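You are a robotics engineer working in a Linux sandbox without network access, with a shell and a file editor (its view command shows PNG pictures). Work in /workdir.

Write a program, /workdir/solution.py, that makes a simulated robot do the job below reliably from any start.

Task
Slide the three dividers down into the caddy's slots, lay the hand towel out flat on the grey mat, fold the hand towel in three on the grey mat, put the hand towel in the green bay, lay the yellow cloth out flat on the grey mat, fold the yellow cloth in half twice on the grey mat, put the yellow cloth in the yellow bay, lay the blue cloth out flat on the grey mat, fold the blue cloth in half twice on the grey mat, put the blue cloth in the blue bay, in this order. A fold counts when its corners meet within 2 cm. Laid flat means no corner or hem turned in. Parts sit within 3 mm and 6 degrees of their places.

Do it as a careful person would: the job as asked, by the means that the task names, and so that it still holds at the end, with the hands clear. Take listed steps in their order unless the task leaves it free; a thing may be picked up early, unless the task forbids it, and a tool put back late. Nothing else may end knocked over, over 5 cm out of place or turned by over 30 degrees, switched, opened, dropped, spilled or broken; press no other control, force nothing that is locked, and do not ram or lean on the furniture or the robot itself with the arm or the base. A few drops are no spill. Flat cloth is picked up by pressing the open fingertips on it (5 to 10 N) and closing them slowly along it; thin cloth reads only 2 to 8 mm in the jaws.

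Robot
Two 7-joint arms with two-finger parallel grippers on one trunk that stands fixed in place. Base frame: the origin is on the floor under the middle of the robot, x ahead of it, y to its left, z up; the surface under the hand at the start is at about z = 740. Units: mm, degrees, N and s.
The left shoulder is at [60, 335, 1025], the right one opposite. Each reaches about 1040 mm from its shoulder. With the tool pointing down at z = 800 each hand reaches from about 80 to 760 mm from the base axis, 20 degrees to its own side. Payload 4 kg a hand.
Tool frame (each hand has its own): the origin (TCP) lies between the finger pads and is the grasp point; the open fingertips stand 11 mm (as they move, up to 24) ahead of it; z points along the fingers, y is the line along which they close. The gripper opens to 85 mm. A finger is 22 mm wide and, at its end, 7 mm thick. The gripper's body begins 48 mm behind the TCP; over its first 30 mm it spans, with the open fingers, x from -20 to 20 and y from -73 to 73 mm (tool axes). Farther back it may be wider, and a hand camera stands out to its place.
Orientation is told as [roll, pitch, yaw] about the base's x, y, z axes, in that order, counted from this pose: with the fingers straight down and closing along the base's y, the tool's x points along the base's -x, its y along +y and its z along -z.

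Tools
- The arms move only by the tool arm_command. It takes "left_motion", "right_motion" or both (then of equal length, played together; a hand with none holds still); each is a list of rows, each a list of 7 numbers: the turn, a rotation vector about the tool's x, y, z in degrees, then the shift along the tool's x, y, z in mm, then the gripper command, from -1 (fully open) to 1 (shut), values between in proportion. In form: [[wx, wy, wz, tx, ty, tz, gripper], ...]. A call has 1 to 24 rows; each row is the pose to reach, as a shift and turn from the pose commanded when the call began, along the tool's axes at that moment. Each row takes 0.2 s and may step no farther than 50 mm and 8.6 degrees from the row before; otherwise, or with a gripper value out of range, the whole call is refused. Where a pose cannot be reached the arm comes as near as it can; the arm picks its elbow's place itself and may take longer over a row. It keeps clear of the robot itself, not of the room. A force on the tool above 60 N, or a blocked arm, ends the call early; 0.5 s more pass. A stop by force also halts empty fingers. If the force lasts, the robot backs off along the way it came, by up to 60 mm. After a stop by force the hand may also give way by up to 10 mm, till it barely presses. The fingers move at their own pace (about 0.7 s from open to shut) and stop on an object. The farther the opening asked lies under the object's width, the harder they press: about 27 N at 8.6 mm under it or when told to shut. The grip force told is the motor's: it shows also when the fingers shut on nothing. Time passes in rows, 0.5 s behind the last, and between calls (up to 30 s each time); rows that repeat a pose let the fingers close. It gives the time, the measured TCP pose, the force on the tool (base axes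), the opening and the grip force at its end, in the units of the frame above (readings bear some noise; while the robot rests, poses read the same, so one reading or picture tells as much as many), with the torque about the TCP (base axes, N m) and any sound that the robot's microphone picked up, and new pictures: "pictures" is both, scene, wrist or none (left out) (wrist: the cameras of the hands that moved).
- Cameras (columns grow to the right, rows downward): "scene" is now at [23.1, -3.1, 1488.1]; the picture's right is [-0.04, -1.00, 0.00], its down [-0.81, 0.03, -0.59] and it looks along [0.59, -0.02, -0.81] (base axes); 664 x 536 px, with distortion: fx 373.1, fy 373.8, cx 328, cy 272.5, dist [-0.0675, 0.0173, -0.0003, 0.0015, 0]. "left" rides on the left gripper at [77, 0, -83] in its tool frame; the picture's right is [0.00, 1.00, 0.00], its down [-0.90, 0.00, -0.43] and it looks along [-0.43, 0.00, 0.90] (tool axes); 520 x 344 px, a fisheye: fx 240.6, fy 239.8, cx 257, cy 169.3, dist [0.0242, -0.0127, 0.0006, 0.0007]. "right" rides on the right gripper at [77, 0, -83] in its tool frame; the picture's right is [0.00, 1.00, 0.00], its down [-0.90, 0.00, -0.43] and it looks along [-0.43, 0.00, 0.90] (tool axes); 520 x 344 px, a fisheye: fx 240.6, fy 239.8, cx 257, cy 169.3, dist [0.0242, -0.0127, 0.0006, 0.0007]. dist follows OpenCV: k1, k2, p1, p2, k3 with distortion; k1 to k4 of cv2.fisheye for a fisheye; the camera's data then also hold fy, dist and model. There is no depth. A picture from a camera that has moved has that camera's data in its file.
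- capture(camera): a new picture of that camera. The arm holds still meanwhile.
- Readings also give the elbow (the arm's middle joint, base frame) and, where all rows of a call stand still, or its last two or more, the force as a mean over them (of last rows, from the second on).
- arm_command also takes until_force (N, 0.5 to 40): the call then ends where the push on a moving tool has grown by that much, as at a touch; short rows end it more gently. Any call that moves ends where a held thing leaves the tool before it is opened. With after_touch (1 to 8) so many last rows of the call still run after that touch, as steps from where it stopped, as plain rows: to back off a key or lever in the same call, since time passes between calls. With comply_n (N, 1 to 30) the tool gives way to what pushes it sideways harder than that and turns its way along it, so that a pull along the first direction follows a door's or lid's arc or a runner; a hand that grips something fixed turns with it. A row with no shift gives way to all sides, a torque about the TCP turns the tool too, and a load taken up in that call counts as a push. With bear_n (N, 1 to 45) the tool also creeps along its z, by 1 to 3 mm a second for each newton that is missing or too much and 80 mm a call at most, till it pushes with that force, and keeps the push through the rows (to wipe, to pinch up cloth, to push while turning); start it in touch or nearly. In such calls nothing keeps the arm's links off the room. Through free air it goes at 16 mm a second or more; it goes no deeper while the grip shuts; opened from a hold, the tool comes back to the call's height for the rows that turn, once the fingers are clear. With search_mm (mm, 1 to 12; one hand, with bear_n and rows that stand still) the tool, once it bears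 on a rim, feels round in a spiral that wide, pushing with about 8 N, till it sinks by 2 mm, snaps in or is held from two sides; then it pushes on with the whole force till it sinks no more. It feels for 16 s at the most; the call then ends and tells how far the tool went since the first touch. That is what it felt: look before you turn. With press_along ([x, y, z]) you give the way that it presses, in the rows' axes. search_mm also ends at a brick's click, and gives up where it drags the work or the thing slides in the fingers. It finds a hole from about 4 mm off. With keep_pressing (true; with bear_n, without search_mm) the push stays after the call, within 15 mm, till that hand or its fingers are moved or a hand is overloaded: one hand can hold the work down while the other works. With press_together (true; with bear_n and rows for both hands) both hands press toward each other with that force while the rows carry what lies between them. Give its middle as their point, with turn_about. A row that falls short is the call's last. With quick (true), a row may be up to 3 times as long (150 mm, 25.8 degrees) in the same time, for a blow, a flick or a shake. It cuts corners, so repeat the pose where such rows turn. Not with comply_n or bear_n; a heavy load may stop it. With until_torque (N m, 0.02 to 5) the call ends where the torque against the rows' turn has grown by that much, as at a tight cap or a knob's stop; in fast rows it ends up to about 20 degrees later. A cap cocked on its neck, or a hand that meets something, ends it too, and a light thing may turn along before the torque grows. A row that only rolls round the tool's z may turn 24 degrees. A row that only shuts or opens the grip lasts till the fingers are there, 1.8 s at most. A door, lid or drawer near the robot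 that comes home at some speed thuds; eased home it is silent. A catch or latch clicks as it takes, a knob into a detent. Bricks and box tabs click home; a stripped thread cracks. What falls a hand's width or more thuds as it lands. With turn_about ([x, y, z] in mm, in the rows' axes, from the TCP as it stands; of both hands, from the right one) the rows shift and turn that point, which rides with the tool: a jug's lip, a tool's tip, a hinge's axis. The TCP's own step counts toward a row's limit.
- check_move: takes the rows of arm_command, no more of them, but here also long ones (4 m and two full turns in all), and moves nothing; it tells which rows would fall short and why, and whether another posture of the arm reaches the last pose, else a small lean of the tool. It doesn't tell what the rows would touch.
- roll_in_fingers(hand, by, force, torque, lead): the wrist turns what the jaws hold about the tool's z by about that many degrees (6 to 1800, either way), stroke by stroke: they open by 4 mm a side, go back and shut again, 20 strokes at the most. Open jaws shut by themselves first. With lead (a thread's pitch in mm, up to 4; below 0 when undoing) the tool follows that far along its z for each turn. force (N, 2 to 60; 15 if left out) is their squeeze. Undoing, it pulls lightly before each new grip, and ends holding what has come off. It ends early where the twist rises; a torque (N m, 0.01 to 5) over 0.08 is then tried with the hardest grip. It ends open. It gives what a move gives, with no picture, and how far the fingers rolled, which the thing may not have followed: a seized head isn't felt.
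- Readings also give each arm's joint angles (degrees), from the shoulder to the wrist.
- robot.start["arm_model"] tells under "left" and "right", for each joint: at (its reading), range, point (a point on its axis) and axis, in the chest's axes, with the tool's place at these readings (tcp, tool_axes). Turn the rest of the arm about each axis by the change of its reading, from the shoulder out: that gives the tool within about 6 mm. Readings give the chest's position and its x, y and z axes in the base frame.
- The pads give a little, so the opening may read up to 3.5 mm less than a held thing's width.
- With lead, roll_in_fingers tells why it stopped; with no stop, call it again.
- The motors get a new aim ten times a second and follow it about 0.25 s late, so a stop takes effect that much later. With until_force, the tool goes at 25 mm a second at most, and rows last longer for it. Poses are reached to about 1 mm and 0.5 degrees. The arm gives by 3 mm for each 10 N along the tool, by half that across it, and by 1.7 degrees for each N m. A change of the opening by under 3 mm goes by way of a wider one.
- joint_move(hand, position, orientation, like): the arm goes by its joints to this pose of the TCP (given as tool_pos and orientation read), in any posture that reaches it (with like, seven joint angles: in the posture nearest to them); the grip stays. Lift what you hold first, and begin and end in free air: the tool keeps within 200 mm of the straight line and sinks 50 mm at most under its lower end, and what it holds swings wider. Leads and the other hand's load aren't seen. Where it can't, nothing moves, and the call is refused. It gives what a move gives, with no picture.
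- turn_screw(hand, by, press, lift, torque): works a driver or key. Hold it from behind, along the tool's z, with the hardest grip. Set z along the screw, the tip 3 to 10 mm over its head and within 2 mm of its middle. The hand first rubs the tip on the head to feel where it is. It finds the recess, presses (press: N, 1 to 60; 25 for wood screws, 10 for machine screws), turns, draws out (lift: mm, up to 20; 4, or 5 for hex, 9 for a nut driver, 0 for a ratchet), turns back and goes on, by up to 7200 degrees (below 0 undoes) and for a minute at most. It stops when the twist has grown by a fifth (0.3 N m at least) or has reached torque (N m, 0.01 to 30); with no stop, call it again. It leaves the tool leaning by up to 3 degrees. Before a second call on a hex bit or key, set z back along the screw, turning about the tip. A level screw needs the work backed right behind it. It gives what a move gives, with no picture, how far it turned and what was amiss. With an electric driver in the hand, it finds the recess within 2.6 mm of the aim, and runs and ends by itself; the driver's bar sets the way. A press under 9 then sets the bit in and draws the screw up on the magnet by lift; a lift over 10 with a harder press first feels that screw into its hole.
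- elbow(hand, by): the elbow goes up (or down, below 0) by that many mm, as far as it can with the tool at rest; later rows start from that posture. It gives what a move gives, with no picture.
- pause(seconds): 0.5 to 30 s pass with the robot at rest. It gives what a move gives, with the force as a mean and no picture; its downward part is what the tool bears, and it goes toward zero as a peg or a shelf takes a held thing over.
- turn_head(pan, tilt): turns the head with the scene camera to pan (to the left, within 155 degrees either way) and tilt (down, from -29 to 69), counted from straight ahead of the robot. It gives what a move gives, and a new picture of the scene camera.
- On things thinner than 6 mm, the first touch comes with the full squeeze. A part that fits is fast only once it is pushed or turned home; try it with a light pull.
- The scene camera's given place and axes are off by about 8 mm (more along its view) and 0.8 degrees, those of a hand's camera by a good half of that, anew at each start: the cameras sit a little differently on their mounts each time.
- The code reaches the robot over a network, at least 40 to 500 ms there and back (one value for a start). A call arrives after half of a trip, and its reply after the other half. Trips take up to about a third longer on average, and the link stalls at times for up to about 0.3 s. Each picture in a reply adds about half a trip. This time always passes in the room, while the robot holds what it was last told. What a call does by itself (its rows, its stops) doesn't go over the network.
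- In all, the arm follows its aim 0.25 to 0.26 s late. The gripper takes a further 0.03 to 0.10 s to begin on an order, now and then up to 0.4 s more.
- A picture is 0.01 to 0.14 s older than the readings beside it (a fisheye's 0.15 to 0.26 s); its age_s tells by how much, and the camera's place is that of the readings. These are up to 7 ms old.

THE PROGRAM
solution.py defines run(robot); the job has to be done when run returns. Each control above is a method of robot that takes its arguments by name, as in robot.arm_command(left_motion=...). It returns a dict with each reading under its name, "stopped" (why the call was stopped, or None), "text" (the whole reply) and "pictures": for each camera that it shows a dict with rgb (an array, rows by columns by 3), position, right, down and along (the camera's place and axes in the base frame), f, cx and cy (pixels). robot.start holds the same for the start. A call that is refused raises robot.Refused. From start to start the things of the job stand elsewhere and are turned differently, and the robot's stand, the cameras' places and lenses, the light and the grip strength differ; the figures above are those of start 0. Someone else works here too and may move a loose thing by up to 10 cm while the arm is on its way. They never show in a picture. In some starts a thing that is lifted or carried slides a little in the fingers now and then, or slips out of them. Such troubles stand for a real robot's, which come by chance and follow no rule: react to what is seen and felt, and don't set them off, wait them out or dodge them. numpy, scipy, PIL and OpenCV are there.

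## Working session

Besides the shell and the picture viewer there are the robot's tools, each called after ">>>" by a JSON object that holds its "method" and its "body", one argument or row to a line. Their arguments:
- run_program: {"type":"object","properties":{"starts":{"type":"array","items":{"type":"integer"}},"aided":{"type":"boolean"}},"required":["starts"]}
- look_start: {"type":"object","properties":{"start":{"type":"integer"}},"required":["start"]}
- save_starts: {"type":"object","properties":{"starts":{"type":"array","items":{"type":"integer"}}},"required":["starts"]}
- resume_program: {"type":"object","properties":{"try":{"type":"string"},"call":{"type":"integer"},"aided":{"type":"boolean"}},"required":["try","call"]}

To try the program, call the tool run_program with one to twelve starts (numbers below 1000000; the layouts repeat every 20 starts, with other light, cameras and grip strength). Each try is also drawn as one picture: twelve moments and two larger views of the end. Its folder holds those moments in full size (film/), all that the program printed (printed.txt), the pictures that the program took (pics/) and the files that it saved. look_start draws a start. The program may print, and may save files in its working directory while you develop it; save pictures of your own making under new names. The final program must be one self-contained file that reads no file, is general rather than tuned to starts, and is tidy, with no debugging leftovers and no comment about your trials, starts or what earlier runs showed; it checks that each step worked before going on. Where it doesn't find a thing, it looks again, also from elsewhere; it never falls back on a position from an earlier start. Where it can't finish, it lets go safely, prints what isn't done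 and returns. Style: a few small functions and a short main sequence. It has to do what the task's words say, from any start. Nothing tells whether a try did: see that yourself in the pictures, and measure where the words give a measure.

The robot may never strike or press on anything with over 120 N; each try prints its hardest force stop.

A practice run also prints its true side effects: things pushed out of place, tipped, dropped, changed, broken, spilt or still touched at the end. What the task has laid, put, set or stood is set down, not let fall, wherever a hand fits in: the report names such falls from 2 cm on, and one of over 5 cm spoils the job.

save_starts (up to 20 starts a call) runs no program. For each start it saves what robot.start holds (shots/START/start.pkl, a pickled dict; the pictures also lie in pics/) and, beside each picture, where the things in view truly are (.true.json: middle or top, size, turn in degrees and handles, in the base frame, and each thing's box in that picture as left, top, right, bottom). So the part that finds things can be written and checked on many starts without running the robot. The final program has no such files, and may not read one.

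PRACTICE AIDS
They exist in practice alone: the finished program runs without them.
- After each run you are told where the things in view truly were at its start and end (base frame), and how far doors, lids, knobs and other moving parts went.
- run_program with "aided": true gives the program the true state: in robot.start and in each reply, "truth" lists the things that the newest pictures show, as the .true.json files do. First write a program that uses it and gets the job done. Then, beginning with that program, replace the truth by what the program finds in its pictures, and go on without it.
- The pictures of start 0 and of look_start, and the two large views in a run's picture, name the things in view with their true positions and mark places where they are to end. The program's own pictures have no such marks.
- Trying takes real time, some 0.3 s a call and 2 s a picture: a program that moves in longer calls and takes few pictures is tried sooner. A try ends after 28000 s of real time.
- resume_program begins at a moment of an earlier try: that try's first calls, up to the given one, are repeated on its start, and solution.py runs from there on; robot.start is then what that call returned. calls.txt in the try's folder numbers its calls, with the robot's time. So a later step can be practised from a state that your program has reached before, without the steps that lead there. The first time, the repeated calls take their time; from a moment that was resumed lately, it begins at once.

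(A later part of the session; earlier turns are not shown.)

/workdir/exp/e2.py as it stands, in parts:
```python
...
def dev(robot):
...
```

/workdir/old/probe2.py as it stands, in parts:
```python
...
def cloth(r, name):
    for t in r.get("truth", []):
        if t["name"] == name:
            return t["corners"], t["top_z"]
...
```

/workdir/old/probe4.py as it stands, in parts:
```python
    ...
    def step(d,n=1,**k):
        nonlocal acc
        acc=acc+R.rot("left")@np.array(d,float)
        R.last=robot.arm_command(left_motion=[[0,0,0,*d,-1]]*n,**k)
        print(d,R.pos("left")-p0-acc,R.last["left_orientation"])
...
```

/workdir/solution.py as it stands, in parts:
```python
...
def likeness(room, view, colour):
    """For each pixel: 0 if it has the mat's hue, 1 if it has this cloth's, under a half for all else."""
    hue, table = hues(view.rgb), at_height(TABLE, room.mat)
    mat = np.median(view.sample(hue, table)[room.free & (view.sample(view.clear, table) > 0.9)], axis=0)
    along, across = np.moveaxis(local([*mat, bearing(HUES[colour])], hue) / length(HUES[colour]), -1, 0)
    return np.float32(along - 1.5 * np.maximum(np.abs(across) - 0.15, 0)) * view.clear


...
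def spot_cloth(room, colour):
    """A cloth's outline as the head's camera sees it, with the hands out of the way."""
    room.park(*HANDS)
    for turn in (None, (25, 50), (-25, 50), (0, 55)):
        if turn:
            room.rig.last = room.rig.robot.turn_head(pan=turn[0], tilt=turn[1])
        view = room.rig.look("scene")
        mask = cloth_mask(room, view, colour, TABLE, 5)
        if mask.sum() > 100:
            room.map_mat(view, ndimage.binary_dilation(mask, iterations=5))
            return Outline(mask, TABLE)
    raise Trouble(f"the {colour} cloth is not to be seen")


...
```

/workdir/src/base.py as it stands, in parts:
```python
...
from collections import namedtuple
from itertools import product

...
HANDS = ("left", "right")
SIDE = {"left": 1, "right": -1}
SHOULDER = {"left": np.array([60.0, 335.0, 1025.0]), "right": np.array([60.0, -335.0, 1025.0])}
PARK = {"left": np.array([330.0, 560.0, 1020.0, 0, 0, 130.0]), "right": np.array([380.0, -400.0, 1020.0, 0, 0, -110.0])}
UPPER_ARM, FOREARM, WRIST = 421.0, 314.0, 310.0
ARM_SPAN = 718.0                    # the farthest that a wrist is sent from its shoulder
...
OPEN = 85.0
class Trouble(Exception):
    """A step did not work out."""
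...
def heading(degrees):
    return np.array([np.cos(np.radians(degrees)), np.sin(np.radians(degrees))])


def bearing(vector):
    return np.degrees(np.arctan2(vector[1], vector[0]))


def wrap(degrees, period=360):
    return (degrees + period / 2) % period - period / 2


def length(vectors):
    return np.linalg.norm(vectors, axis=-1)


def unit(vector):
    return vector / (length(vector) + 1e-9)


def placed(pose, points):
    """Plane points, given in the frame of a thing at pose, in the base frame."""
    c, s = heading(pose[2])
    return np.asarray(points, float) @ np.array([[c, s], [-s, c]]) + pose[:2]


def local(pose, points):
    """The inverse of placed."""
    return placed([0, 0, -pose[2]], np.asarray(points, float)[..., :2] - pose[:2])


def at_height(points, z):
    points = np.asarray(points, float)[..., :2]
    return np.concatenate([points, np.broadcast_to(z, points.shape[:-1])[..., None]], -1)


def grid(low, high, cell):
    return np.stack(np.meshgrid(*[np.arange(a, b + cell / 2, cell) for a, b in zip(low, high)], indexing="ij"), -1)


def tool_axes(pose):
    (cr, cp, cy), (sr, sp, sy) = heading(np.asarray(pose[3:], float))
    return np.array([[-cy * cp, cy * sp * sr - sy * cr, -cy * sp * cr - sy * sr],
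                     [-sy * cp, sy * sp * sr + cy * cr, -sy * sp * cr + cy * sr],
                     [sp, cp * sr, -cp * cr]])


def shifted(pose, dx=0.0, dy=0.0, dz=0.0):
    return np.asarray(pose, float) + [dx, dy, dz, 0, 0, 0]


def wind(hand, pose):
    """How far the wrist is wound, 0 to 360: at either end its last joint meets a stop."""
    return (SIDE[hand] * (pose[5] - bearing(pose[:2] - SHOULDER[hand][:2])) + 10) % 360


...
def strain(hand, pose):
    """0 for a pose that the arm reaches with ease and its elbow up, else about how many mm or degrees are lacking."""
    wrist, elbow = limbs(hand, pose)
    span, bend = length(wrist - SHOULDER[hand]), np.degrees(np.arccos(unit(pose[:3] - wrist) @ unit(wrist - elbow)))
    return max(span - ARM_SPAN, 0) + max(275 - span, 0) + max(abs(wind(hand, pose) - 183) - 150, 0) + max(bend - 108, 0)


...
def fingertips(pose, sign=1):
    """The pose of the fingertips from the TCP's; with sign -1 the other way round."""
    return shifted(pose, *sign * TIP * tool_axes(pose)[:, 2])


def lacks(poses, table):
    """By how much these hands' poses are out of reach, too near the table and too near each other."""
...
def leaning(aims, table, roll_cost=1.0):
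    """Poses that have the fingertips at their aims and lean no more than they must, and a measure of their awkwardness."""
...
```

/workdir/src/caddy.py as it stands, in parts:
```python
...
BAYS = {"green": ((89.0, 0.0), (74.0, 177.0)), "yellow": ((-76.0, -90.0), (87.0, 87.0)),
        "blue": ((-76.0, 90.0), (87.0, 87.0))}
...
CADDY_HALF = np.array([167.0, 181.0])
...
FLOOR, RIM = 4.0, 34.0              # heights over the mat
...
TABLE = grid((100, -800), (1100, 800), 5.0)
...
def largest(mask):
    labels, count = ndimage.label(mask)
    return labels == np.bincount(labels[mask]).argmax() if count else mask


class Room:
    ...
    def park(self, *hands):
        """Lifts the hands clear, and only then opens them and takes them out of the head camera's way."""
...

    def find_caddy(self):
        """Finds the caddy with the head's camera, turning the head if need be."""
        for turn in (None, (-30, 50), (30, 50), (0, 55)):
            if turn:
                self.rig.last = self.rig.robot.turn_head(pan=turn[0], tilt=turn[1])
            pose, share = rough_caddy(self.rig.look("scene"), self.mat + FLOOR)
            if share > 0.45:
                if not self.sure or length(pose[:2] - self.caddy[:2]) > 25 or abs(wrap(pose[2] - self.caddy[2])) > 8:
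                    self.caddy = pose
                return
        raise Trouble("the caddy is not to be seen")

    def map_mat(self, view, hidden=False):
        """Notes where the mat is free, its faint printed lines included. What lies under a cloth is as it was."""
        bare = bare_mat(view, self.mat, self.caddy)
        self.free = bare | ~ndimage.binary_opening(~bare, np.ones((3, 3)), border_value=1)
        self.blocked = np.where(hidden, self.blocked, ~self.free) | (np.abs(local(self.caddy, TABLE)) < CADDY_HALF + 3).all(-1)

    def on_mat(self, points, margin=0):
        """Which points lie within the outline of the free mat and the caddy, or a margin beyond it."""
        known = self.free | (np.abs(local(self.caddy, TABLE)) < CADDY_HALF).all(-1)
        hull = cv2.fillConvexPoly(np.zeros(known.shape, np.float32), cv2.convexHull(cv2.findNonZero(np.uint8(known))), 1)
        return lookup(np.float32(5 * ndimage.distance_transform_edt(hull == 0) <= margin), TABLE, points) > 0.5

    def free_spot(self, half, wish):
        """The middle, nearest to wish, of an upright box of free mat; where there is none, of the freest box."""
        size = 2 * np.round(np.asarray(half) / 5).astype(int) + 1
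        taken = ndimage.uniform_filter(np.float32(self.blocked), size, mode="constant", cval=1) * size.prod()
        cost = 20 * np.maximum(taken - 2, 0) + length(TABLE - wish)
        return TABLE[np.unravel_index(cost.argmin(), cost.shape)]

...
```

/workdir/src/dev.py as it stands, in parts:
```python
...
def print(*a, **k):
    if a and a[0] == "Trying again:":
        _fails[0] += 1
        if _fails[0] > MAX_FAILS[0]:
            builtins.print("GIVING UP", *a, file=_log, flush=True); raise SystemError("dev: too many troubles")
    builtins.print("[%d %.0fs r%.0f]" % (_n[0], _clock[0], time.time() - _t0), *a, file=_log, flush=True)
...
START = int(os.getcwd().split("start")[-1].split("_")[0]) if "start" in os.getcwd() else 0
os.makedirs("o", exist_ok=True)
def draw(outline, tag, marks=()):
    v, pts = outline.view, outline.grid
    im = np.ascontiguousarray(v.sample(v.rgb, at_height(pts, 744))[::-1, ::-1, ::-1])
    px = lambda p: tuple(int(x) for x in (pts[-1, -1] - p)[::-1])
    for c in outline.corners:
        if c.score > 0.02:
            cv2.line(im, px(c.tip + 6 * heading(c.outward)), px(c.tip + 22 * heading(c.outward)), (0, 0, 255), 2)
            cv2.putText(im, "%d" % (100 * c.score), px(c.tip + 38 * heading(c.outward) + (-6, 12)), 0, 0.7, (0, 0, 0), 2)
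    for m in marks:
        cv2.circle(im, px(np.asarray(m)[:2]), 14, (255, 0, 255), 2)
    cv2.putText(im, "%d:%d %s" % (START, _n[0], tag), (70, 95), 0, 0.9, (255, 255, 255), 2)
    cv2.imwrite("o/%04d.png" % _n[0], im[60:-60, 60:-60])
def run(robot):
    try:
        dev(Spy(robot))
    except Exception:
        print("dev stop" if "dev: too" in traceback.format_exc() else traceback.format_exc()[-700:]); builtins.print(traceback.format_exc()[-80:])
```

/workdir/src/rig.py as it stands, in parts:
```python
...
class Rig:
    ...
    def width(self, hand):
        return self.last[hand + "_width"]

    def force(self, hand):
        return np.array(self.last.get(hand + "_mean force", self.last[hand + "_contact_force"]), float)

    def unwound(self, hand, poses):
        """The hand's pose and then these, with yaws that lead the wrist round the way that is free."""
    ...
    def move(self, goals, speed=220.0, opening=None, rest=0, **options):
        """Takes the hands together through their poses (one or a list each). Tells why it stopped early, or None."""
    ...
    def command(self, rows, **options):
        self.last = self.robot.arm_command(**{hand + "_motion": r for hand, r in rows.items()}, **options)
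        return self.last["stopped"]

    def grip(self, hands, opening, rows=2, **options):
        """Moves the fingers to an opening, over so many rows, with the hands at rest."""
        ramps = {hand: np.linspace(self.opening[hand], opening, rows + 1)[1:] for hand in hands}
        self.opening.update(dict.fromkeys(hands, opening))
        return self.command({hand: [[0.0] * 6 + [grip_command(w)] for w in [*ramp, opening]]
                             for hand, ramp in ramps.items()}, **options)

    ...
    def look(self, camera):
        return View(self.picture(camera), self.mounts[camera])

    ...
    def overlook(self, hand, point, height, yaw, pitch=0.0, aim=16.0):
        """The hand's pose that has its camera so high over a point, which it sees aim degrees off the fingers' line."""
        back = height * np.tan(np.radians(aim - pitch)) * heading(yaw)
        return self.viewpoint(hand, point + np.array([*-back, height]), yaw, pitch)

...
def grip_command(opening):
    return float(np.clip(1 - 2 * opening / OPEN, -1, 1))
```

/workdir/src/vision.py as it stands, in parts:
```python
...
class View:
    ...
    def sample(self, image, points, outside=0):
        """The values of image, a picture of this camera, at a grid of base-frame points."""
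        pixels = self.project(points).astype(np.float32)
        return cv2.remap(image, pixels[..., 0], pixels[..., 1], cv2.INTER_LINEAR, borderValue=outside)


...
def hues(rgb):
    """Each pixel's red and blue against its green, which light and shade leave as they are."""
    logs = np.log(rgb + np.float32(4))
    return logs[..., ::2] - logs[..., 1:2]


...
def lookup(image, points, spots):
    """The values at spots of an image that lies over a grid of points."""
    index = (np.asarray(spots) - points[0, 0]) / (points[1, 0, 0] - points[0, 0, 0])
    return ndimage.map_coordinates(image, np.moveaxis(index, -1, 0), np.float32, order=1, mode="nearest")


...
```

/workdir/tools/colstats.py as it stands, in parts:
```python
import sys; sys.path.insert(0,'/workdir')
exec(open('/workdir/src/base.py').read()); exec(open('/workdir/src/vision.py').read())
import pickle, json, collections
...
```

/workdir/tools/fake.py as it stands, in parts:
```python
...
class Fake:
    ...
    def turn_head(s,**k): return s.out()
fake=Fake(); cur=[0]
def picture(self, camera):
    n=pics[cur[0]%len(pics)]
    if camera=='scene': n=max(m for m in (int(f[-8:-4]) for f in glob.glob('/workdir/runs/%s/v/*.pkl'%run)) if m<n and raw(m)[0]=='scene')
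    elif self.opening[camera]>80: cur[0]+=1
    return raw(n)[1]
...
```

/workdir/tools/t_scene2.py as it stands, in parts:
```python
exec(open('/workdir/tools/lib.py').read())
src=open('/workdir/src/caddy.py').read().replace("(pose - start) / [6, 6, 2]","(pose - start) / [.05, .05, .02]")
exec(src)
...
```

View /workdir/view/m.png

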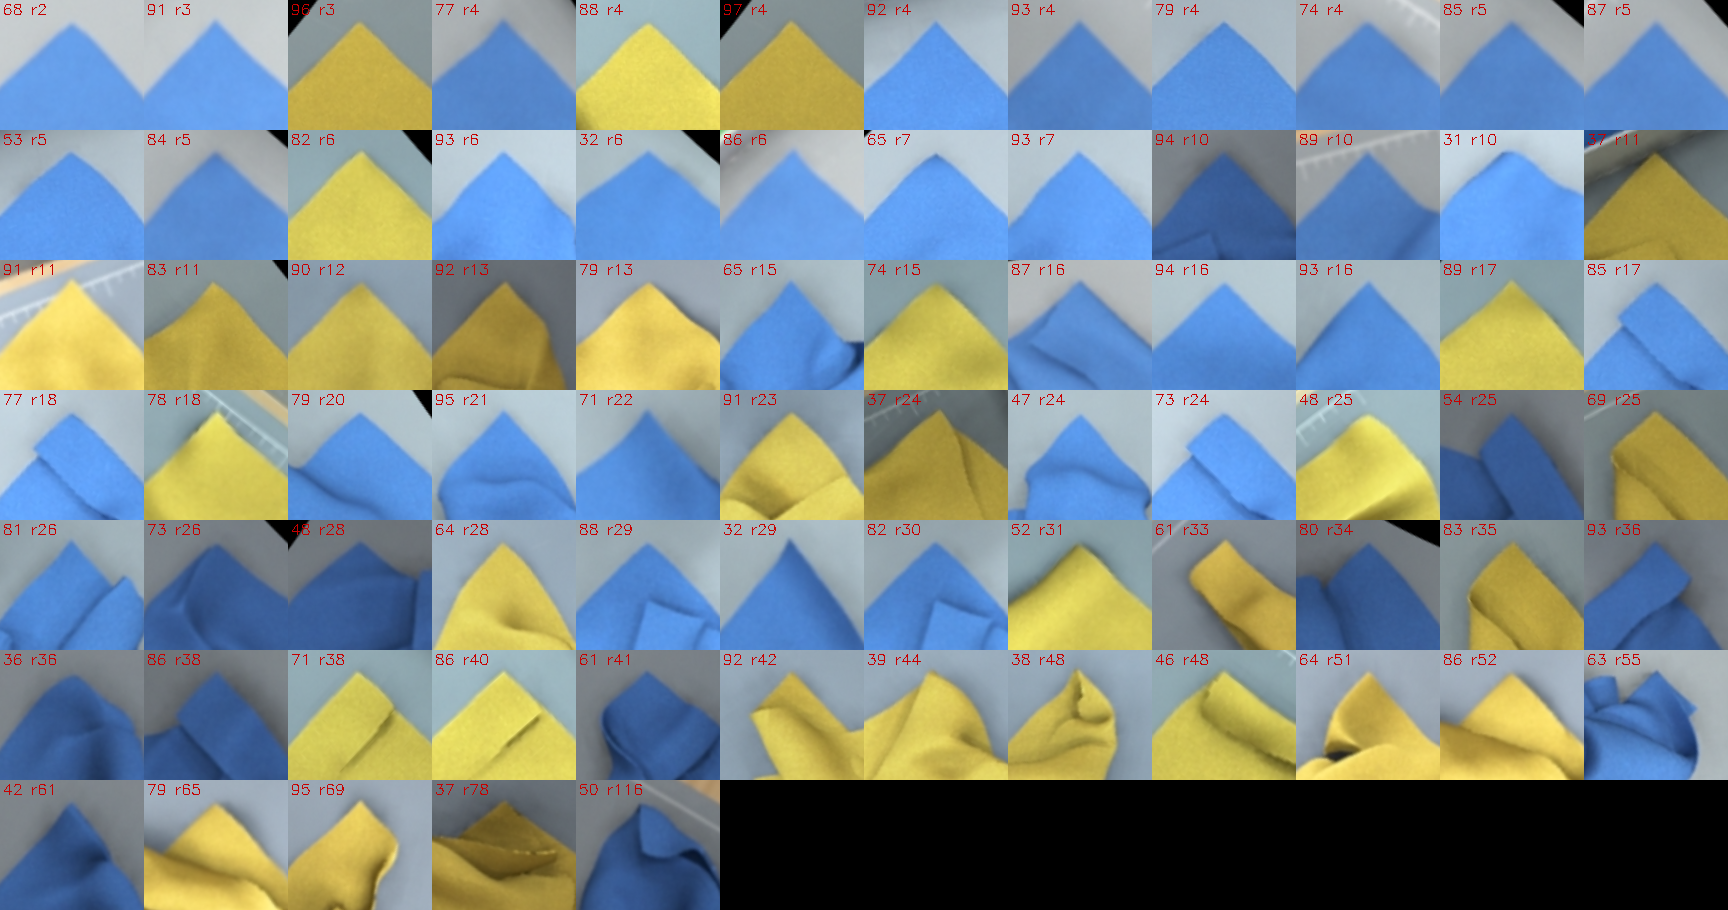

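```bash
cd /workdir; cp src/cloth.py old/cloth_013.py; cat > src/sight.py <<'E'


# ---------------------------------------------------------------- seeing cloth

SIZES = {"green": np.array([346.0, 246.0]), "yellow": np.array([245.0, 245.0]), "blue": np.array([245.0, 245.0])}
HUES = {"green": (-0.475, -0.38), "yellow": (0.215, -0.87), "blue": (-0.415, 0.43)}     # against the mat's
Corner = namedtuple("Corner", "tip at score")


class Outline:
    """A cloth's outline on the mat, counter-clockwise in steps of 1 mm, with the shading inside it."""

    def __init__(self, mask, points, top):
        self.mask, self.grid = mask, points
        self.shade = ndimage.gaussian_filter(np.log(top[..., 1] + 4.0), 1.0)
        cell = points[1, 0, 0] - points[0, 0, 0]
        self.depth = cell * ndimage.distance_transform_edt(mask)
        rim = max(cv2.findContours(np.uint8(mask), cv2.RETR_EXTERNAL, cv2.CHAIN_APPROX_NONE)[0], key=len)[:, 0, ::-1]
        rim = ndimage.gaussian_filter1d(points[0, 0] + cell * rim, 1.2, axis=0, mode="wrap")
        rim = np.vstack([rim, rim[:1]])
        rim = rim if cv2.contourArea(np.float32(rim), True) > 0 else rim[::-1]
        run = np.concatenate([[0], length(np.diff(rim, axis=0)).cumsum()])
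        self.rim = np.column_stack([np.interp(np.arange(run[-1]), run, column) for column in rim.T])
        self.area = mask.sum() * cell ** 2
        self.middle = points[mask].mean(0)

    def stretch(self, first, last):
        return self.rim.take(range(first, last + 1) if first < last else range(first, last - 1, -1), 0, mode="wrap")

    def nearest(self, point):
        return self.rim[length(self.rim - point).argmin()]

    def edge(self, at):
        """A point of the outline and the way that is outward there."""
        piece = self.stretch(at - 10, at + 10)
        return piece[10], bearing(piece[-1] - piece[0]) - 90

    def bow(self, first, last):
        """How far a stretch of the outline strays from a straight line."""
        piece = self.stretch(first, last)
        return np.abs(local([*piece[0], bearing(piece[-1] - piece[0])], piece)[:, 1]).max()

    def corners(self):
        """The outline's tips, those first that look most like the cloth's own corners."""
        ahead, behind = np.roll(self.rim, -18, 0) - self.rim, self.rim - np.roll(self.rim, 18, 0)
        turns = wrap(bearing(ahead.T) - bearing(behind.T))
        tips = np.flatnonzero((turns == ndimage.maximum_filter1d(turns, 31, mode="wrap")) & (turns > min(35, turns.max() - 1)))
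        return sorted((Corner(self.rim[at], at, self.cornerness(at)) for at in tips), key=lambda corner: -corner.score)

    def cornerness(self, at):
        """A cloth's own corner is sharp, square, straight-edged and evenly lit; a fold's is seldom all of that."""
        arms = [self.stretch(at + 5 * k, at + 34 * k) for k in (-1, 1)]
        ways = [unit(arm[15:].mean(0) - arm[:15].mean(0)) for arm in arms]
        normals = np.array([(-way[1], way[0]) for way in ways])
        bent = max(np.std(arm @ normal) for arm, normal in zip(arms, normals))
        tip = np.linalg.lstsq(normals, [arm.mean(0) @ normal for arm, normal in zip(arms, normals)], rcond=None)[0]
        blunt = length(self.stretch(at - 10, at + 10) - tip).min()
        angle = np.degrees(np.arccos(np.clip(ways[0] @ ways[1], -1, 1)))
        near = self.shade[(self.depth > 4) & (length(self.grid - self.rim[at]) < 55)]
        uneven = np.ptp(np.percentile(near, (2, 98))) if near.size else 1.0
        shape = np.exp(-((angle - 90) / 16) ** 2 - (bent / 0.9) ** 2 - (max(blunt - 2, 0) / 2.5) ** 2)
        return shape * (0.4 + 0.6 * np.exp(-(uneven / 0.17) ** 2))

    def figure(self, way):
        """The corners of the four-sided figure that fits best: rear left, rear right, front right, front left along way."""
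        middle, _, turn = cv2.minAreaRect(np.float32(self.rim))
        lines = []
        for outward in way + wrap(turn - way, 90) + np.array([90, 180, 270, 0]):
            out, along = local([*middle, outward], self.rim).T
            side = (out / out.max() > np.abs(along) / along.max()) & (np.abs(along) < 0.88 * along.max())
            slope, offset = np.polyfit(along[side], out[side], 1) if side.sum() > 9 else (0, out.max())
            normal = placed([0, 0, outward], (1, -slope))
            lines.append([*normal, -offset - normal @ middle])
        crossings = np.cross(lines, np.roll(lines, -1, 0))
        return crossings[:, :2] / crossings[:, 2:]

    def misfit(self, figure):
        """How far the outline and a figure's border lie apart at the most."""
        border = np.linspace(figure, np.roll(figure, 1, 0), 120).reshape(-1, 1, 2)
        gaps = length(border - self.rim)
        return max(gaps.min(0).max(), gaps.min(1).max())


def likeness(room, view, colour):
    """For each pixel: 0 if it has the mat's hue, 1 if it has this cloth's, under a half for all else."""
    hue, table = hues(view.rgb), at_height(TABLE, room.mat)
    mat = np.median(view.sample(hue, table)[room.free & (view.sample(view.clear, table) > 0.9)], axis=0)
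    along, across = np.moveaxis(local([*mat, bearing(HUES[colour])], hue) / length(HUES[colour]), -1, 0)
    return np.float32(along - 1.5 * np.maximum(np.abs(across) - 0.15, 0)) * view.clear


def trace(room, view, colour, points):
    """The outline of the cloth of this colour, outside the caddy, on a grid of points; None if it isn't there."""
    level = at_height(points, room.mat + 3)
    like = view.sample(likeness(room, view, colour), level)
    outside = (np.abs(local(room.caddy, points)) > CADDY_HALF + 4).any(-1) & room.on_mat(points, 60)
    core = largest(ndimage.binary_opening((like > 0.7) & outside, iterations=2))
    mask = ndimage.binary_fill_holes(largest((like > 0.48) & ndimage.binary_dilation(core, iterations=5) & outside))
    if mask.mean() * np.ptp(points, axis=(0, 1)).prod() > 2500:
        return Outline(mask, points, view.sample(view.rgb, level))


def spot_cloth(room, colour):
    """A cloth's outline as the head's camera sees it, with the hands out of the way."""
    room.park(*HANDS)
    for turn in (None, (25, 50), (-25, 50), (0, 55)):
        if turn:
            room.rig.last = room.rig.robot.turn_head(pan=turn[0], tilt=turn[1])
        view = room.rig.look("scene")
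        outline = trace(room, view, colour, TABLE)
        if outline:
            room.map_mat(view, ndimage.binary_dilation(outline.mask, iterations=5))
            return outline
    raise Trouble(f"the {colour} cloth is not to be seen")


def look_down(room, rim, margin):
    """A view from above of all within a margin of these points, by the nearer hand; the other one stands aside."""
    rig = room.rig
    hand = min(HANDS, key=lambda h: length(rim.mean(0) - SHOULDER[h][:2]))
    poses = []
    for yaw, pitch in product(range(0, 360, 15), (0, 10, 20)):
        low, high = np.percentile(local([0, 0, yaw], rim), (0, 100), axis=0)
        middle, half = placed([0, 0, yaw], (low + high) / 2), (high - low) / 2 + margin
        poses.append(rig.overlook(hand, at_height(middle, room.mat), max(2.25 * half[0], 1.3 * half[1], 230), yaw, pitch, 9))
    room.reach({hand: min(poses, key=lambda p: 10 * strain(hand, p) + p[2] + 2 * abs(p[4] - 10)
                          + 0.5 * abs(wind(hand, p) - 200) + 0.3 * abs(wind(hand, p) - wind(hand, rig.pose(hand))))}, OPEN)
    rig.settle(*HANDS)
    return rig.look(hand)


def view_cloth(room, colour, rim=None):
    """A cloth's outline as a hand's camera sees it; rim is where it should be, if that is known."""
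    for margin in (30, 50, 70, 90):
        rim = spot_cloth(room, colour).rim if rim is None else rim
        view = look_down(room, rim, margin)
        outline = trace(room, view, colour, grid(rim.min(0) - 130, rim.max(0) + 130, 1.0))
        rim = outline and outline.rim
        if outline and not outline.mask[[0, -1]].any() and not outline.mask[:, [0, -1]].any():
            outline.view = view
            if view.sample(cv2.erode(view.clear, np.ones((7, 7)), borderValue=0), at_height(rim, room.mat + 3)[None]).min() > 0.5:
                return outline
    raise Trouble(f"the {colour} cloth is not to be seen whole")
E
cat > src/cloth.py <<'E'


# ---------------------------------------------------------------- handling cloth

JAW = 50.0          # the opening that a pinch starts from, with one finger on the cloth and one on the mat
HEM = 42.0          # so much of the cloth's edge then stands up between the fingers
ASIDE = 15.0        # a pinch's distance from a corner
WORK = np.array([410.0, 150.0])     # cloth is laid out as near to here as there is room
STYLE = {"stay": True, "lean": 25, "gape": 45, "stroke": 0, "slant": 4}


def wound(hand, before, after):
    """The wrist's wind after the short turn from one pose to another, even if that is past its stop."""
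    swing = wrap(bearing(after[:2] - SHOULDER[hand][:2]) - bearing(before[:2] - SHOULDER[hand][:2]))
    return wind(hand, before) + SIDE[hand] * (wrap(after[5] - before[5]) - swing)


def aim_at(point, z, yaw, way=0.0, lean=0.0):
    """An aim for the fingertips, with the hand leaning over toward way as far as that is along its jaws."""
    return np.array([*point[:2], z, lean * heading(yaw - way)[1], 0, yaw])


def plan_pinch(room, edges, ending, slant=4.0, hands=HANDS):
    """The best aims for pinching at these edges (point, outward), and what speaks against them and against their ending."""
    plans = []
    for order, turns in product(permutations(hands, len(edges)), product((90, -90), repeat=len(edges))):
        aims, cost = {}, 0
        for hand, turn, (point, outward) in zip(order, turns, edges):
            aims[hand] = aim_at(point - (HEM - JAW / 2) * heading(outward), room.mat, outward + turn, outward, slant)
            under = placed([*aims[hand][:2], outward], grid((-1, -1), (1, 1), 0.25) * (JAW / 2 + 13, 14))
            cost += 100 * lookup(np.float32(room.blocked), TABLE, under).mean()
            cost += 0.01 * abs(wind(hand, aims[hand]) - wind(hand, room.rig.pose(hand)))
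        if max(strain(hand, aim) for hand, aim in aims.items()) < 250:
            last = ending(aims)
            cost += sum(max(abs(wound(hand, aims[hand], last[hand]) - 183) - 145, 0) for hand in aims) / 3
            plans.append((cost + leaning(aims, room.mat, 20)[1] + 0.4 * leaning(last, room.mat)[1], aims))
    return min(plans, key=lambda plan: plan[0], default=(np.inf, None))


def pinch(room, aims):
    """Presses the open fingertips down and shuts them slowly; the one on the cloth stays where it is."""
    rig = room.rig
    poses = leaning(aims, room.mat, 20)[0]
    room.reach({hand: shifted(pose, dz=60) for hand, pose in poses.items()}, JAW)
    if rig.move({hand: shifted(pose, dz=24) for hand, pose in poses.items()}, 120):
        raise Trouble("a hand was stopped on its way to the cloth")
    rig.move({hand: shifted(pose, dz=1) for hand, pose in poses.items()}, 25, until_force=5)
    rig.grip(poses, JAW, rows=3, bear_n=10)
    pressed = {h: (rig.pose(h) - p)[:3].round(1).tolist() + [round(rig.force(h)[2], 1)] for h, p in poses.items()}
    inward = {hand: np.sign(aim[3]) * heading(aim[5] + 90) * STYLE["stay"] for hand, aim in aims.items()}
    for _ in range(3):
        rig.opening.update({hand: min(rig.width(hand), JAW) for hand in poses})
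        rows = max(int(max(rig.opening[hand] for hand in poses) / 4.5), 1)
        if not rig.grip(poses, 0, rows, {hand: way * rig.opening[hand] / 2 for hand, way in inward.items()}, bear_n=10):
            break
    shut = {h: rig.width(h) for h in poses}
    if STYLE.get("pics"):
        for hand in poses: rig.picture(hand)
    rig.move({hand: shifted(rig.pose(hand), dz=13) for hand in poses}, 60, rest=1)
    for h in poses: print("PINCH", h, "stay", STYLE["stay"], "tilt", poses[h][3:5], "pressed", pressed[h], "shut", shut[h], "lifted", rig.width(h))
    check_hold(rig, poses)


def check_hold(rig, hands):
    if min(rig.width(hand) for hand in hands) < 0.7:
        raise Trouble("the cloth is not in the fingers")


def tips(rig, hands):
    return {hand: fingertips(rig.pose(hand)) * [1, 1, 1, 0, 0, 1] for hand in hands}


def carry(room, course, speed=220.0, **options):
    """Takes the fingertips, with the cloth in them, through a course of aims; a wrist that would meet its stop turns less."""
    goals = {hand: [room.rig.pose(hand)] for hand in course[0]}
    for aims in course:
        for hand, aim in aims.items():
            wind_there = wound(hand, goals[hand][-1], aim)
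            aim[5] += SIDE[hand] * (np.clip(wind_there, 38, 328) - wind_there)
        poses, lack = leaning(aims, room.mat)
        if lack > 20: print("lack", round(lack), aims, poses)
        for hand, pose in poses.items():
            goals[hand].append(pose)
    stopped = room.rig.move({hand: poses[1:] for hand, poses in goals.items()}, speed, **options)
    check_hold(room.rig, goals)
    if stopped and "until_force" not in options:
        raise Trouble("a hand was stopped with the cloth")


def release(room, ways):
    """Opens the fingers, and draws each hand off along its way so that the hem falls that way."""
    rig = room.rig
    rig.grip(ways, STYLE["gape"], rows=1)
    if STYLE.get("pics"):
        for hand in ways: rig.picture(hand)
    steps = ((30, 3), (40, 90)) if STYLE["stroke"] else ((15, 30), (25, 90))
    rig.move({hand: [shifted(rig.pose(hand), *ahead * heading(way), up) for ahead, up in steps] for hand, way in ways.items()}, 150)


def put_down(room):
    """Lowers what the hands still hold onto the free mat, and lets go."""
    rig = room.rig
    shut = [hand for hand in HANDS if rig.opening[hand] < JAW]
    holding = [hand for hand in shut if rig.width(hand) > 0.7]
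    if holding and rig.pose(holding[0])[2] > room.mat + 70:
        shift = room.free_spot((110, 110), WORK + (0, 80)) - rig.pose(holding[0])[:2]
        rig.move({hand: [shifted(rig.pose(hand), *shift), shifted(rig.pose(hand), *shift, room.mat + 70 - rig.pose(holding[0])[2])]
                  for hand in shut}, 150)
    if shut:
        rig.grip(shut, JAW, rows=1)


# ---------------------------------------------------------------- spreading

def detour(room, start, end):
    """Points that lead from start to end round the caddy, as far as that is worth the way."""
    def cost(route):
        line = np.vstack([np.linspace(a, b, 30) for a, b in zip(route, route[1:])])
        return length(np.diff(route, axis=0)).sum() * (1 + 3 * (np.abs(local(room.caddy, line)) < CADDY_HALF + 45).all(1).mean())

    corners = placed(room.caddy, (CADDY_HALF + 60) * np.array([(1, 1), (1, -1), (-1, 1), (-1, -1)]))
    return min([[start, (start + end) / 2, end], *[[start, corner, end] for corner in corners if corner[0] > 300]], key=cost)


def spread_by_one(room, colour, aims):
    """Lets the cloth hang from one pinch and draws it out along the mat, which brings a corner out. Tells where it lies."""
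    (hand, aim), = aims.items()
    hang = length(SIZES[colour]) - HEM
    run = min(hang + 130, 470 if hand == "left" else 370)
    middle = room.free_spot((100, run / 2 + 30), WORK)
    start, end, top = middle - (0, run / 2), middle + (0, run / 2), room.mat + hang + 15
    pinch(room, aims)
    yaw = aim[5] + wrap(-aim[5], 180)
    _, via, _ = detour(room, aim[:2], start)
    carry(room, [{hand: a} for a in (aim_at(aim, (room.mat + top) / 2, aim[5]), aim_at(aim, top + 20, aim[5]),
                                     aim_at(via, top + 20, (aim[5] + yaw) / 2), aim_at(start, top, yaw))], rest=2)
    carry(room, [{hand: aim_at(start + (end - start) * k, top + (room.mat + 16 - top) * k, yaw, 90, 15 * k)}
                 for k in (0.25, 0.5, 0.75, 1)])
    release(room, {hand: 90})
    return np.array([end + (-90, HEM), end + (90, HEM), end + (-90, -hang), end + (90, -hang)])


def abreast(middle, z, line, span, yaws, lean=0.0):
    """Aims for both hands, span apart on a line that points from the right one to the left one, leaning to its right."""
    return {hand: aim_at(middle + SIDE[hand] * span / 2 * heading(line), z, line + yaws[hand], line - 90, lean) for hand in HANDS}


def squared(aims):
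    """The line through both hands, their distance, and their yaws from that line with the fingers closing across it."""
    apart = (aims["left"] - aims["right"])[:2]
    return bearing(apart), length(apart), {hand: 180 * (abs(wrap(aim[5] - bearing(apart))) > 90) for hand, aim in aims.items()}


def spread_by_two(room, colour, aims):
    """Lets the cloth hang from two pinches, draws it taut between them and lays it out along the mat. Tells where it lies."""
    rig, (long, short) = room.rig, SIZES[colour]
    pinch(room, aims)
    line, span, yaws = squared(tips(rig, HANDS))
    middle, across = np.mean([aim[:2] for aim in aims.values()], 0), np.clip(line, 30, 90)
    hang = length(SIZES[colour]) - HEM
    spot = room.free_spot((120, 150), WORK + (0, 70))
    carry(room, [abreast(middle + (spot - middle) * k ** 2, room.mat + hang * min(1.4 * k, 1), line + (across - line) * k ** 2,
                         max(span - 12, 100), yaws) for k in (0.35, 0.7, 1)])
    carry(room, [abreast(spot, room.mat + hang, across, hang, yaws)], 25, until_force=2)
    span = squared(tips(rig, HANDS))[1] - 7
    if STYLE.get("pics"): rig.picture("scene")
    depth = next((other for side, other in ((short, long), (long, short)) if abs(span + 2 * ASIDE - side) < 16), hang + HEM - 20)
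    line, drag = (0, np.clip(410 - depth, 50, 130)) if span < 255 else (90, 30)
    print("taut", round(span), depth, line)
    way, half = heading(line - 90), np.array([span / 2 + ASIDE + 15, min(depth, 280 if line else 400) / 2 + 35])
    spot = room.free_spot(half[::-1] if line else half, WORK + (35 if long == short else -25, -100))
    end = spot + (half[1] - 35 - HEM) * way
    start = end - min(depth - HEM + drag, 280 if line else 400) * way
    top, low = room.mat + depth - HEM + 12, room.mat + 16
    carry(room, [abreast((middle + start) / 2, room.mat + hang, (across + line) / 2, span, yaws),
                 abreast(start, top + 10, line, span, yaws, STYLE["lean"])], rest=2)
    carry(room, [abreast(start + (end - start) * k, top + (low - top) * k, line, span, yaws, STYLE["lean"]) for k in np.linspace(0.2, 1, 5)], 180)
    release(room, dict.fromkeys(HANDS, line - 90))
    return placed([*end, line - 90], [(u, v) for u in (HEM, HEM - depth) for v in (-short / 2, span / 2 + ASIDE, -span / 2 - ASIDE, short / 2)])


def pairs(colour, outline):
    """Pairs of places on the outline, each with how likely lifting them is to spread the cloth."""
    corners, (long, short), aside = outline.corners()[:6], SIZES[colour], int(ASIDE) + 1
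    for a, b in combinations(corners, 2):
        span, line = length(a.tip - b.tip), bearing(a.tip - b.tip)
        ends = [min(c.at - aside, c.at + aside, key=lambda at: abs(heading(outline.edge(at)[1] - line)[0])) for c in (a, b)]
        straight = outline.bow(a.at, a.at + int(wrap(b.at - a.at, len(outline.rim)))) < 16
        edge = 8 if straight and abs(span - short) < 14 else 5 if straight and abs(span - long) < 14 else 0.3 if span > long + 14 else 1
        if span > 130:
            yield (a.score + 0.08) * (b.score + 0.08) * edge, ends
    for corner, k in product(corners[:3], (1, -1)):
        runs = [run for run in range(135, 240, 15) if outline.bow(corner.at, corner.at + k * run) < 11]
        if runs:
            yield 0.6 * corner.score ** 1.5 * runs[-1] / 200, [corner.at + k * aside, corner.at + k * (runs[-1] - 14)]


def spread_step(room, colour, outline, rng):
    """Lifts the cloth by the most promising one or two places and lays it out again. Tells where it lies."""
    def hung_by_two(aims):
        _, span, yaws = squared(aims)
        return abreast(WORK, room.mat + 50, 0 if span < 255 else 90, span, yaws)

    def hung_by_one(aims):
        return {hand: aim_at(WORK + (0, 280), room.mat + 16, aim[5]) for hand, aim in aims.items()}

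    singles = [(0.12 * (corner.score + 0.08), [corner.at + k]) for corner in outline.corners()[:3] for k in (16, -16)]
    options = [(worth * rng.uniform(0.7, 1.3), places) for worth, places in [*pairs(colour, outline), *singles]]
    best, choice = 0, None
    for worth, places in sorted(options, key=lambda option: -option[0]):
        if worth > best:
            cost, aims = plan_pinch(room, [outline.edge(at) for at in places], hung_by_two if places[1:] else hung_by_one)
            if worth * np.exp(-cost / 12) > best:
                best, choice, note = worth * np.exp(-cost / 12), aims, (round(worth, 2), round(cost, 1))
    if choice is None:
        raise Trouble(f"the {colour} cloth is out of reach")
    print("PLAN", note, choice)
    draw(outline, style_tag(), choice.values())
    return (spread_by_two if len(choice) == 2 else spread_by_one)(room, colour, choice)


def measures(outline, way, sides):
    """By how much the outline's sides along and across way exceed these, and how far it is from four straight sides."""
    figure = outline.figure(way)
    return length(figure - np.roll(figure, 1, 0)) - np.tile(sides, 2), outline.misfit(figure)


def lies_flat(colour, outline):
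    excess, misfit = measures(outline, 90, SIZES[colour])
    print("FLAT?", excess, round(misfit, 1), round(outline.area / SIZES[colour].prod(), 3))
    return np.abs(excess).max() < 10 and misfit < 8 and outline.area > 0.94 * SIZES[colour].prod()


# ---------------------------------------------------------------- folding and stowing

def fold(room, outline, way, share=1.0, slant=4.0, pull=0.0, places=2):
    """Turns the rear edge over along way, onto the line that is this share of the way to the front edge."""
    rig = room.rig
    rear_left, rear_right, front_right, front_left = outline.figure(way)
    part = ASIDE / length(rear_left - rear_right)
    parts = (part, 1 - part) if places == 2 else (0.5,)
    starts = [outline.nearest(rear_left + k * (rear_right - rear_left)) for k in parts]
    ends = [outline.nearest(front_left + k * (front_right - front_left)) for k in parts]
    way = bearing(rear_left - rear_right) - 90

    def course(aims, shift=0.0):
        arcs = {}
        for (hand, aim), start, end in zip(aims.items(), starts, ends):
            first, last = start + (HEM - shift) * heading(way), start + share * (end - start) - (HEM + shift) * heading(way)
            arcs[hand] = [aim_at(first + (last - first) * k, room.mat + 14 + length(last - first) * rise, aim[5], way, STYLE["lean"] * k)
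                          for k, rise in ((0, 0), (0.12, 0.17), (0.3, 0.3), (0.5, 0.34), (0.7, 0.28), (0.88, 0.14), (1, 0.03))]
        return [dict(zip(arcs, step)) for step in zip(*arcs.values())]

    cost, aims = plan_pinch(room, [(start, way + 180) for start in starts], lambda aims: course(aims)[-1], slant)
    print("FOLD", round(cost, 1), aims)
    draw(outline, "F " + style_tag(), aims.values() if aims else ())
    if cost > 25:
        raise Trouble("the cloth lies awkwardly for folding")
    pinch(room, aims)
    carry(room, course(aims, max(pull, 0 if STYLE["stay"] else JAW / 2)), 110, rest=1)
    release(room, dict.fromkeys(aims, way))
    return np.vstack([outline.rim, outline.rim - pull * heading(way)])


def stow_square(room, colour, outline, spine):
    """Carries a folded cloth by its back, which lies toward spine, and lays it into its bay."""
    rear_left, rear_right, front_right, front_left = outline.figure(spine)
    hang = length(front_left + front_right - rear_left - rear_right) / 2 - HEM
    outward, way = bearing(front_left - front_right) - 90, room.caddy[2] + 90 + wrap(spine - room.caddy[2] - 90, 90)
    bay, floor = placed(room.caddy, BAYS[colour][0]), room.mat + FLOOR

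    def course(aims):
        (hand, aim), = aims.items()
        yaw, start, end = aim[5] + way - outward, bay - 55 * heading(way), bay + (hang / 2 - HEM / 2 + 8) * heading(way)
        lifted, high = aim[:2] - hang * heading(outward), room.mat + RIM + hang + 20
        return [{hand: a} for a in (aim_at((aim[:2] + lifted) / 2, room.mat + 0.7 * hang, aim[5]), aim_at(lifted, high, aim[5]),
                                    aim_at(start, high, yaw, way, 30), aim_at(start, floor + hang + 5, yaw, way, 30),
                                    aim_at(end, floor + 18, yaw, way, 20))]

    cost, aims = plan_pinch(room, [(outline.nearest((front_left + front_right) / 2), outward)], lambda aims: course(aims)[-1], STYLE["slant"])
    print("STOW", round(cost, 1), aims)
    draw(outline, "S " + style_tag(), aims.values())
    pinch(room, aims)
    carry(room, course(aims)[:3], 150, rest=1)
    room.rig.picture("scene"); room.rig.picture(*aims)
    carry(room, course(aims)[3:], 80, rest=1)
    release(room, dict.fromkeys(aims, way))


def stow_towel(room, outline):
    """Carries the folded towel by both ends and sets it down in its bay."""
    figure = outline.figure(0)
    ends = [(outline.nearest((a + b) / 2), bearing(b - a) - 90) for a, b in (figure[:2], figure[2:])]
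    span = length(ends[0][0] - ends[1][0]) - 2 * HEM
    bay, along = placed(room.caddy, BAYS["green"][0]), 90 + wrap(room.caddy[2], 180)

    def course(aims):
        line, middle = squared(aims)[0], (ends[0][0] + ends[1][0]) / 2
        high = room.mat + RIM + 50
        return [{hand: aim_at(point + SIDE[hand] * span / 2 * heading(turn), z, aim[5] + turn - line, turn, SIDE[hand] * lean)
                 for hand, aim in aims.items()}
                for point, z, turn, lean in ((middle, high, line, 5), *[(middle + (bay - middle) * k, high, line + (along - line) * k, 10) for k in (0.33, 0.67, 1)],
                                             (bay, room.mat + FLOOR + 20, along, 20))]

    cost, aims = plan_pinch(room, ends, lambda aims: course(aims)[-1], STYLE["slant"])
    print("STOW", round(cost, 1), aims)
    draw(outline, "S " + style_tag(), aims.values())
    STYLE["stay"] = True
    pinch(room, aims)
    carry(room, course(aims)[:-1], 150, rest=1)
    room.rig.picture("scene")
    carry(room, course(aims)[-1:], 80, rest=1)
    release(room, {hand: along + 90 - SIDE[hand] * 90 for hand in HANDS})
E
python3 - <<'E'
import re
p='/workdir/src/base.py'; s=open(p).read()
s=s.replace("from itertools import product","from itertools import combinations, permutations, product")
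s=s.replace('''UPPER_ARM, FOREARM''','''STANDBY = np.array([340.0, -200.0, 1000.0, 0, 0, -30.0])       # where the right hand waits while the left one works
UPPER_ARM, FOREARM''')
open(p,'w').write(s)
p='/workdir/src/rig.py'; s=open(p).read()
old=s[s.index("    def grip(self"):s.index("    def picture(self")]
new='''    def grip(self, hands, opening, rows=2, slides=None, **options):
        """Moves the fingers to an opening over so many rows, with the hands at rest or sliding level by slides."""
        motions = {}
        for hand in hands:
            slide = np.append(slides[hand] if slides else (0, 0), 0) @ tool_axes(self.pose(hand))
            steps = np.linspace([0, 0, 0, self.opening[hand]], [*slide, opening], rows + 1)[[*range(1, rows + 1), -1]]
            motions[hand] = [[0.0, 0.0, 0.0, *map(float, step[:3]), grip_command(step[3])] for step in steps]
            self.opening[hand] = opening
        return self.command(motions, **options)

    def settle(self, *hands):
        """Brings an elbow that has drifted aside back up."""
        for hand in hands:
            if abs(self.last[hand + "_joint angles"][2] + 12) > 30:
                self.swing(hand, self.pose(hand))

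'''
s=s.replace(old,new); open(p,'w').write(s)
p='/workdir/src/caddy.py'; s=open(p).read()
new='''    def reach(self, poses, opening):
        """Takes the empty hands through free air to these poses; a hand that has none gets out of the other's way."""
        rig, goals = self.rig, {**PARK, **poses}
        if "right" not in poses and goals["left"][1] > 60:
            goals["right"] = STANDBY
        low = [hand for hand in HANDS if rig.pose(hand)[2] < self.mat + 90]
        if low:
            rig.move({hand: shifted(rig.pose(hand), dz=self.mat + 110 - rig.pose(hand)[2]) for hand in low})
        paths = [np.linspace(*rig.unwound(hand, goals[hand]), 9) for hand in HANDS]
        first = min(HANDS, key=lambda hand: SIDE[hand] * (rig.pose(hand)[1] - goals[hand][1]))
        crossing = max(lacks(dict(zip(HANDS, step)), 0)[-200:].max() for step in zip(*paths)) > 15
        for hands in ([first], HANDS) if crossing else (HANDS,):
            if rig.move({hand: goals[hand] for hand in hands}, 245, opening, rest=1):
                raise Trouble("a hand was stopped on its way")

    def find_caddy(self):'''
s=s.replace("    def find_caddy(self):",new); open(p,'w').write(s)
p='/workdir/src/dev.py'; s=open(p).read()
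old=s[s.index("def draw("):s.index("def run(robot)")]
new='''def style_tag():
    return "%s l%d g%d s%d t%d" % ("stay" if STYLE["stay"] else "drag", STYLE["lean"], STYLE["gape"], STYLE["stroke"], STYLE["slant"])
def draw(outline, tag, marks=()):
    v, pts = outline.view, grid(outline.middle - 220, outline.middle + 219, 1.0)
    im = np.ascontiguousarray(v.sample(v.rgb, at_height(pts, 744))[::-1, ::-1, ::-1])
    px = lambda p: tuple(int(x) for x in (pts[-1, -1] - p)[::-1])
    for c in outline.corners():
        if c.score > 0.05:
            cv2.putText(im, "%d" % (100 * c.score), px(c.tip + 24 * unit(c.tip - outline.middle) + (-6, 12)), 0, 0.7, (0, 0, 0), 2)
    for m in marks:
        cv2.circle(im, px(np.asarray(m)[:2]), 10, (255, 0, 255), 1)
    cv2.putText(im, "%d:%d" % (START, _n[0]), (5, 25), 0, 0.9, (255, 255, 255), 2)
    cv2.putText(im, tag, (5, 430), 0, 0.85, (0, 0, 255), 2)
    cv2.imwrite("o/%04d.png" % _n[0], im)
'''
s=s.replace(old,new); open(p,'w').write(s)
E
cat build.sh; cat tools/fake.py
```

```text
#!/bin/bash
# usage: build.sh experiment.py   (dev build)  |  build.sh (final build)
cd /workdir/src
parts=""; for f in base vision rig caddy dividers cloth main; do [ -f $f.py ] && parts="$parts $f.py"; done
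if [ -n "$1" ]; then cat $parts dev.py ../exp/$1 > ../solution.py; else cat $parts > ../solution.py; fi
python3 -m py_compile ../solution.py && wc -l ../solution.py
# dry run of solution.py against a kinematic stand-in that replays stored pictures: catches plain coding errors only
import sys, os, pickle, glob, numpy as np
run, pics = sys.argv[1], [int(a) for a in sys.argv[2:]]
os.makedirs('/tmp/fake_start'+run.split('start')[1], exist_ok=True); os.chdir('/tmp/fake_start'+run.split('start')[1])
exec(open('/workdir/solution.py').read().replace('def run(', 'def run_('))
def raw(n): return pickle.load(open('/workdir/runs/%s/v/%04d.pkl'%(run,n),'rb'))
class Fake:
    Refused = KeyError
    def __init__(s):
        s.st = dict(raw(4)[3]); s.start = s.st; s.st['text']='clock'; s.k = 0
    def out(s): s.st = dict(s.st, clock=s.st['clock']+4, stopped=None); return s.st
    def joint_move(s, hand, position, orientation, like):
        s.st[hand+'_tool_pos'], s.st[hand+'_orientation'] = position, orientation; s.j(hand); return s.out()
    def j(s,h): s.st[h+'_joint angles']=[0]*6+[185-wind(h,np.array([*s.st[h+'_tool_pos'],*s.st[h+'_orientation']]))]
    def arm_command(s, **k):
        for h in HANDS:
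            if h+'_motion' in k:
                rows=np.array(k[h+'_motion']); assert len(rows)<=24
                p=np.array([*s.st[h+'_tool_pos'],*s.st[h+'_orientation']]); A=tool_axes(p); r=rows[-1]
                R=A@Rotation.from_rotvec(r[:3],degrees=True).as_matrix()@np.diag([-1,1,-1])
                s.st[h+'_tool_pos']=(p[:3]+A@r[3:6]).tolist(); s.st[h+'_orientation']=Rotation.from_matrix(R).as_euler('xyz',degrees=True).tolist()
                s.st[h+'_width']=max(3,(1-r[6])*42.5); s.j(h)
        return s.out()
    def pause(s,**k): return s.out()
    def turn_head(s,**k): return s.out()
fake=Fake(); cur=[0]
def picture(self, camera):
    n=pics[cur[0]%len(pics)]
    if camera=='scene': n=max(m for m in (int(f[-8:-4]) for f in glob.glob('/workdir/runs/%s/v/*.pkl'%run)) if m<n and raw(m)[0]=='scene')
    elif self.opening[camera]>80: cur[0]+=1
    return raw(n)[1]
Rig.picture=picture
dev(Spy(fake))
```

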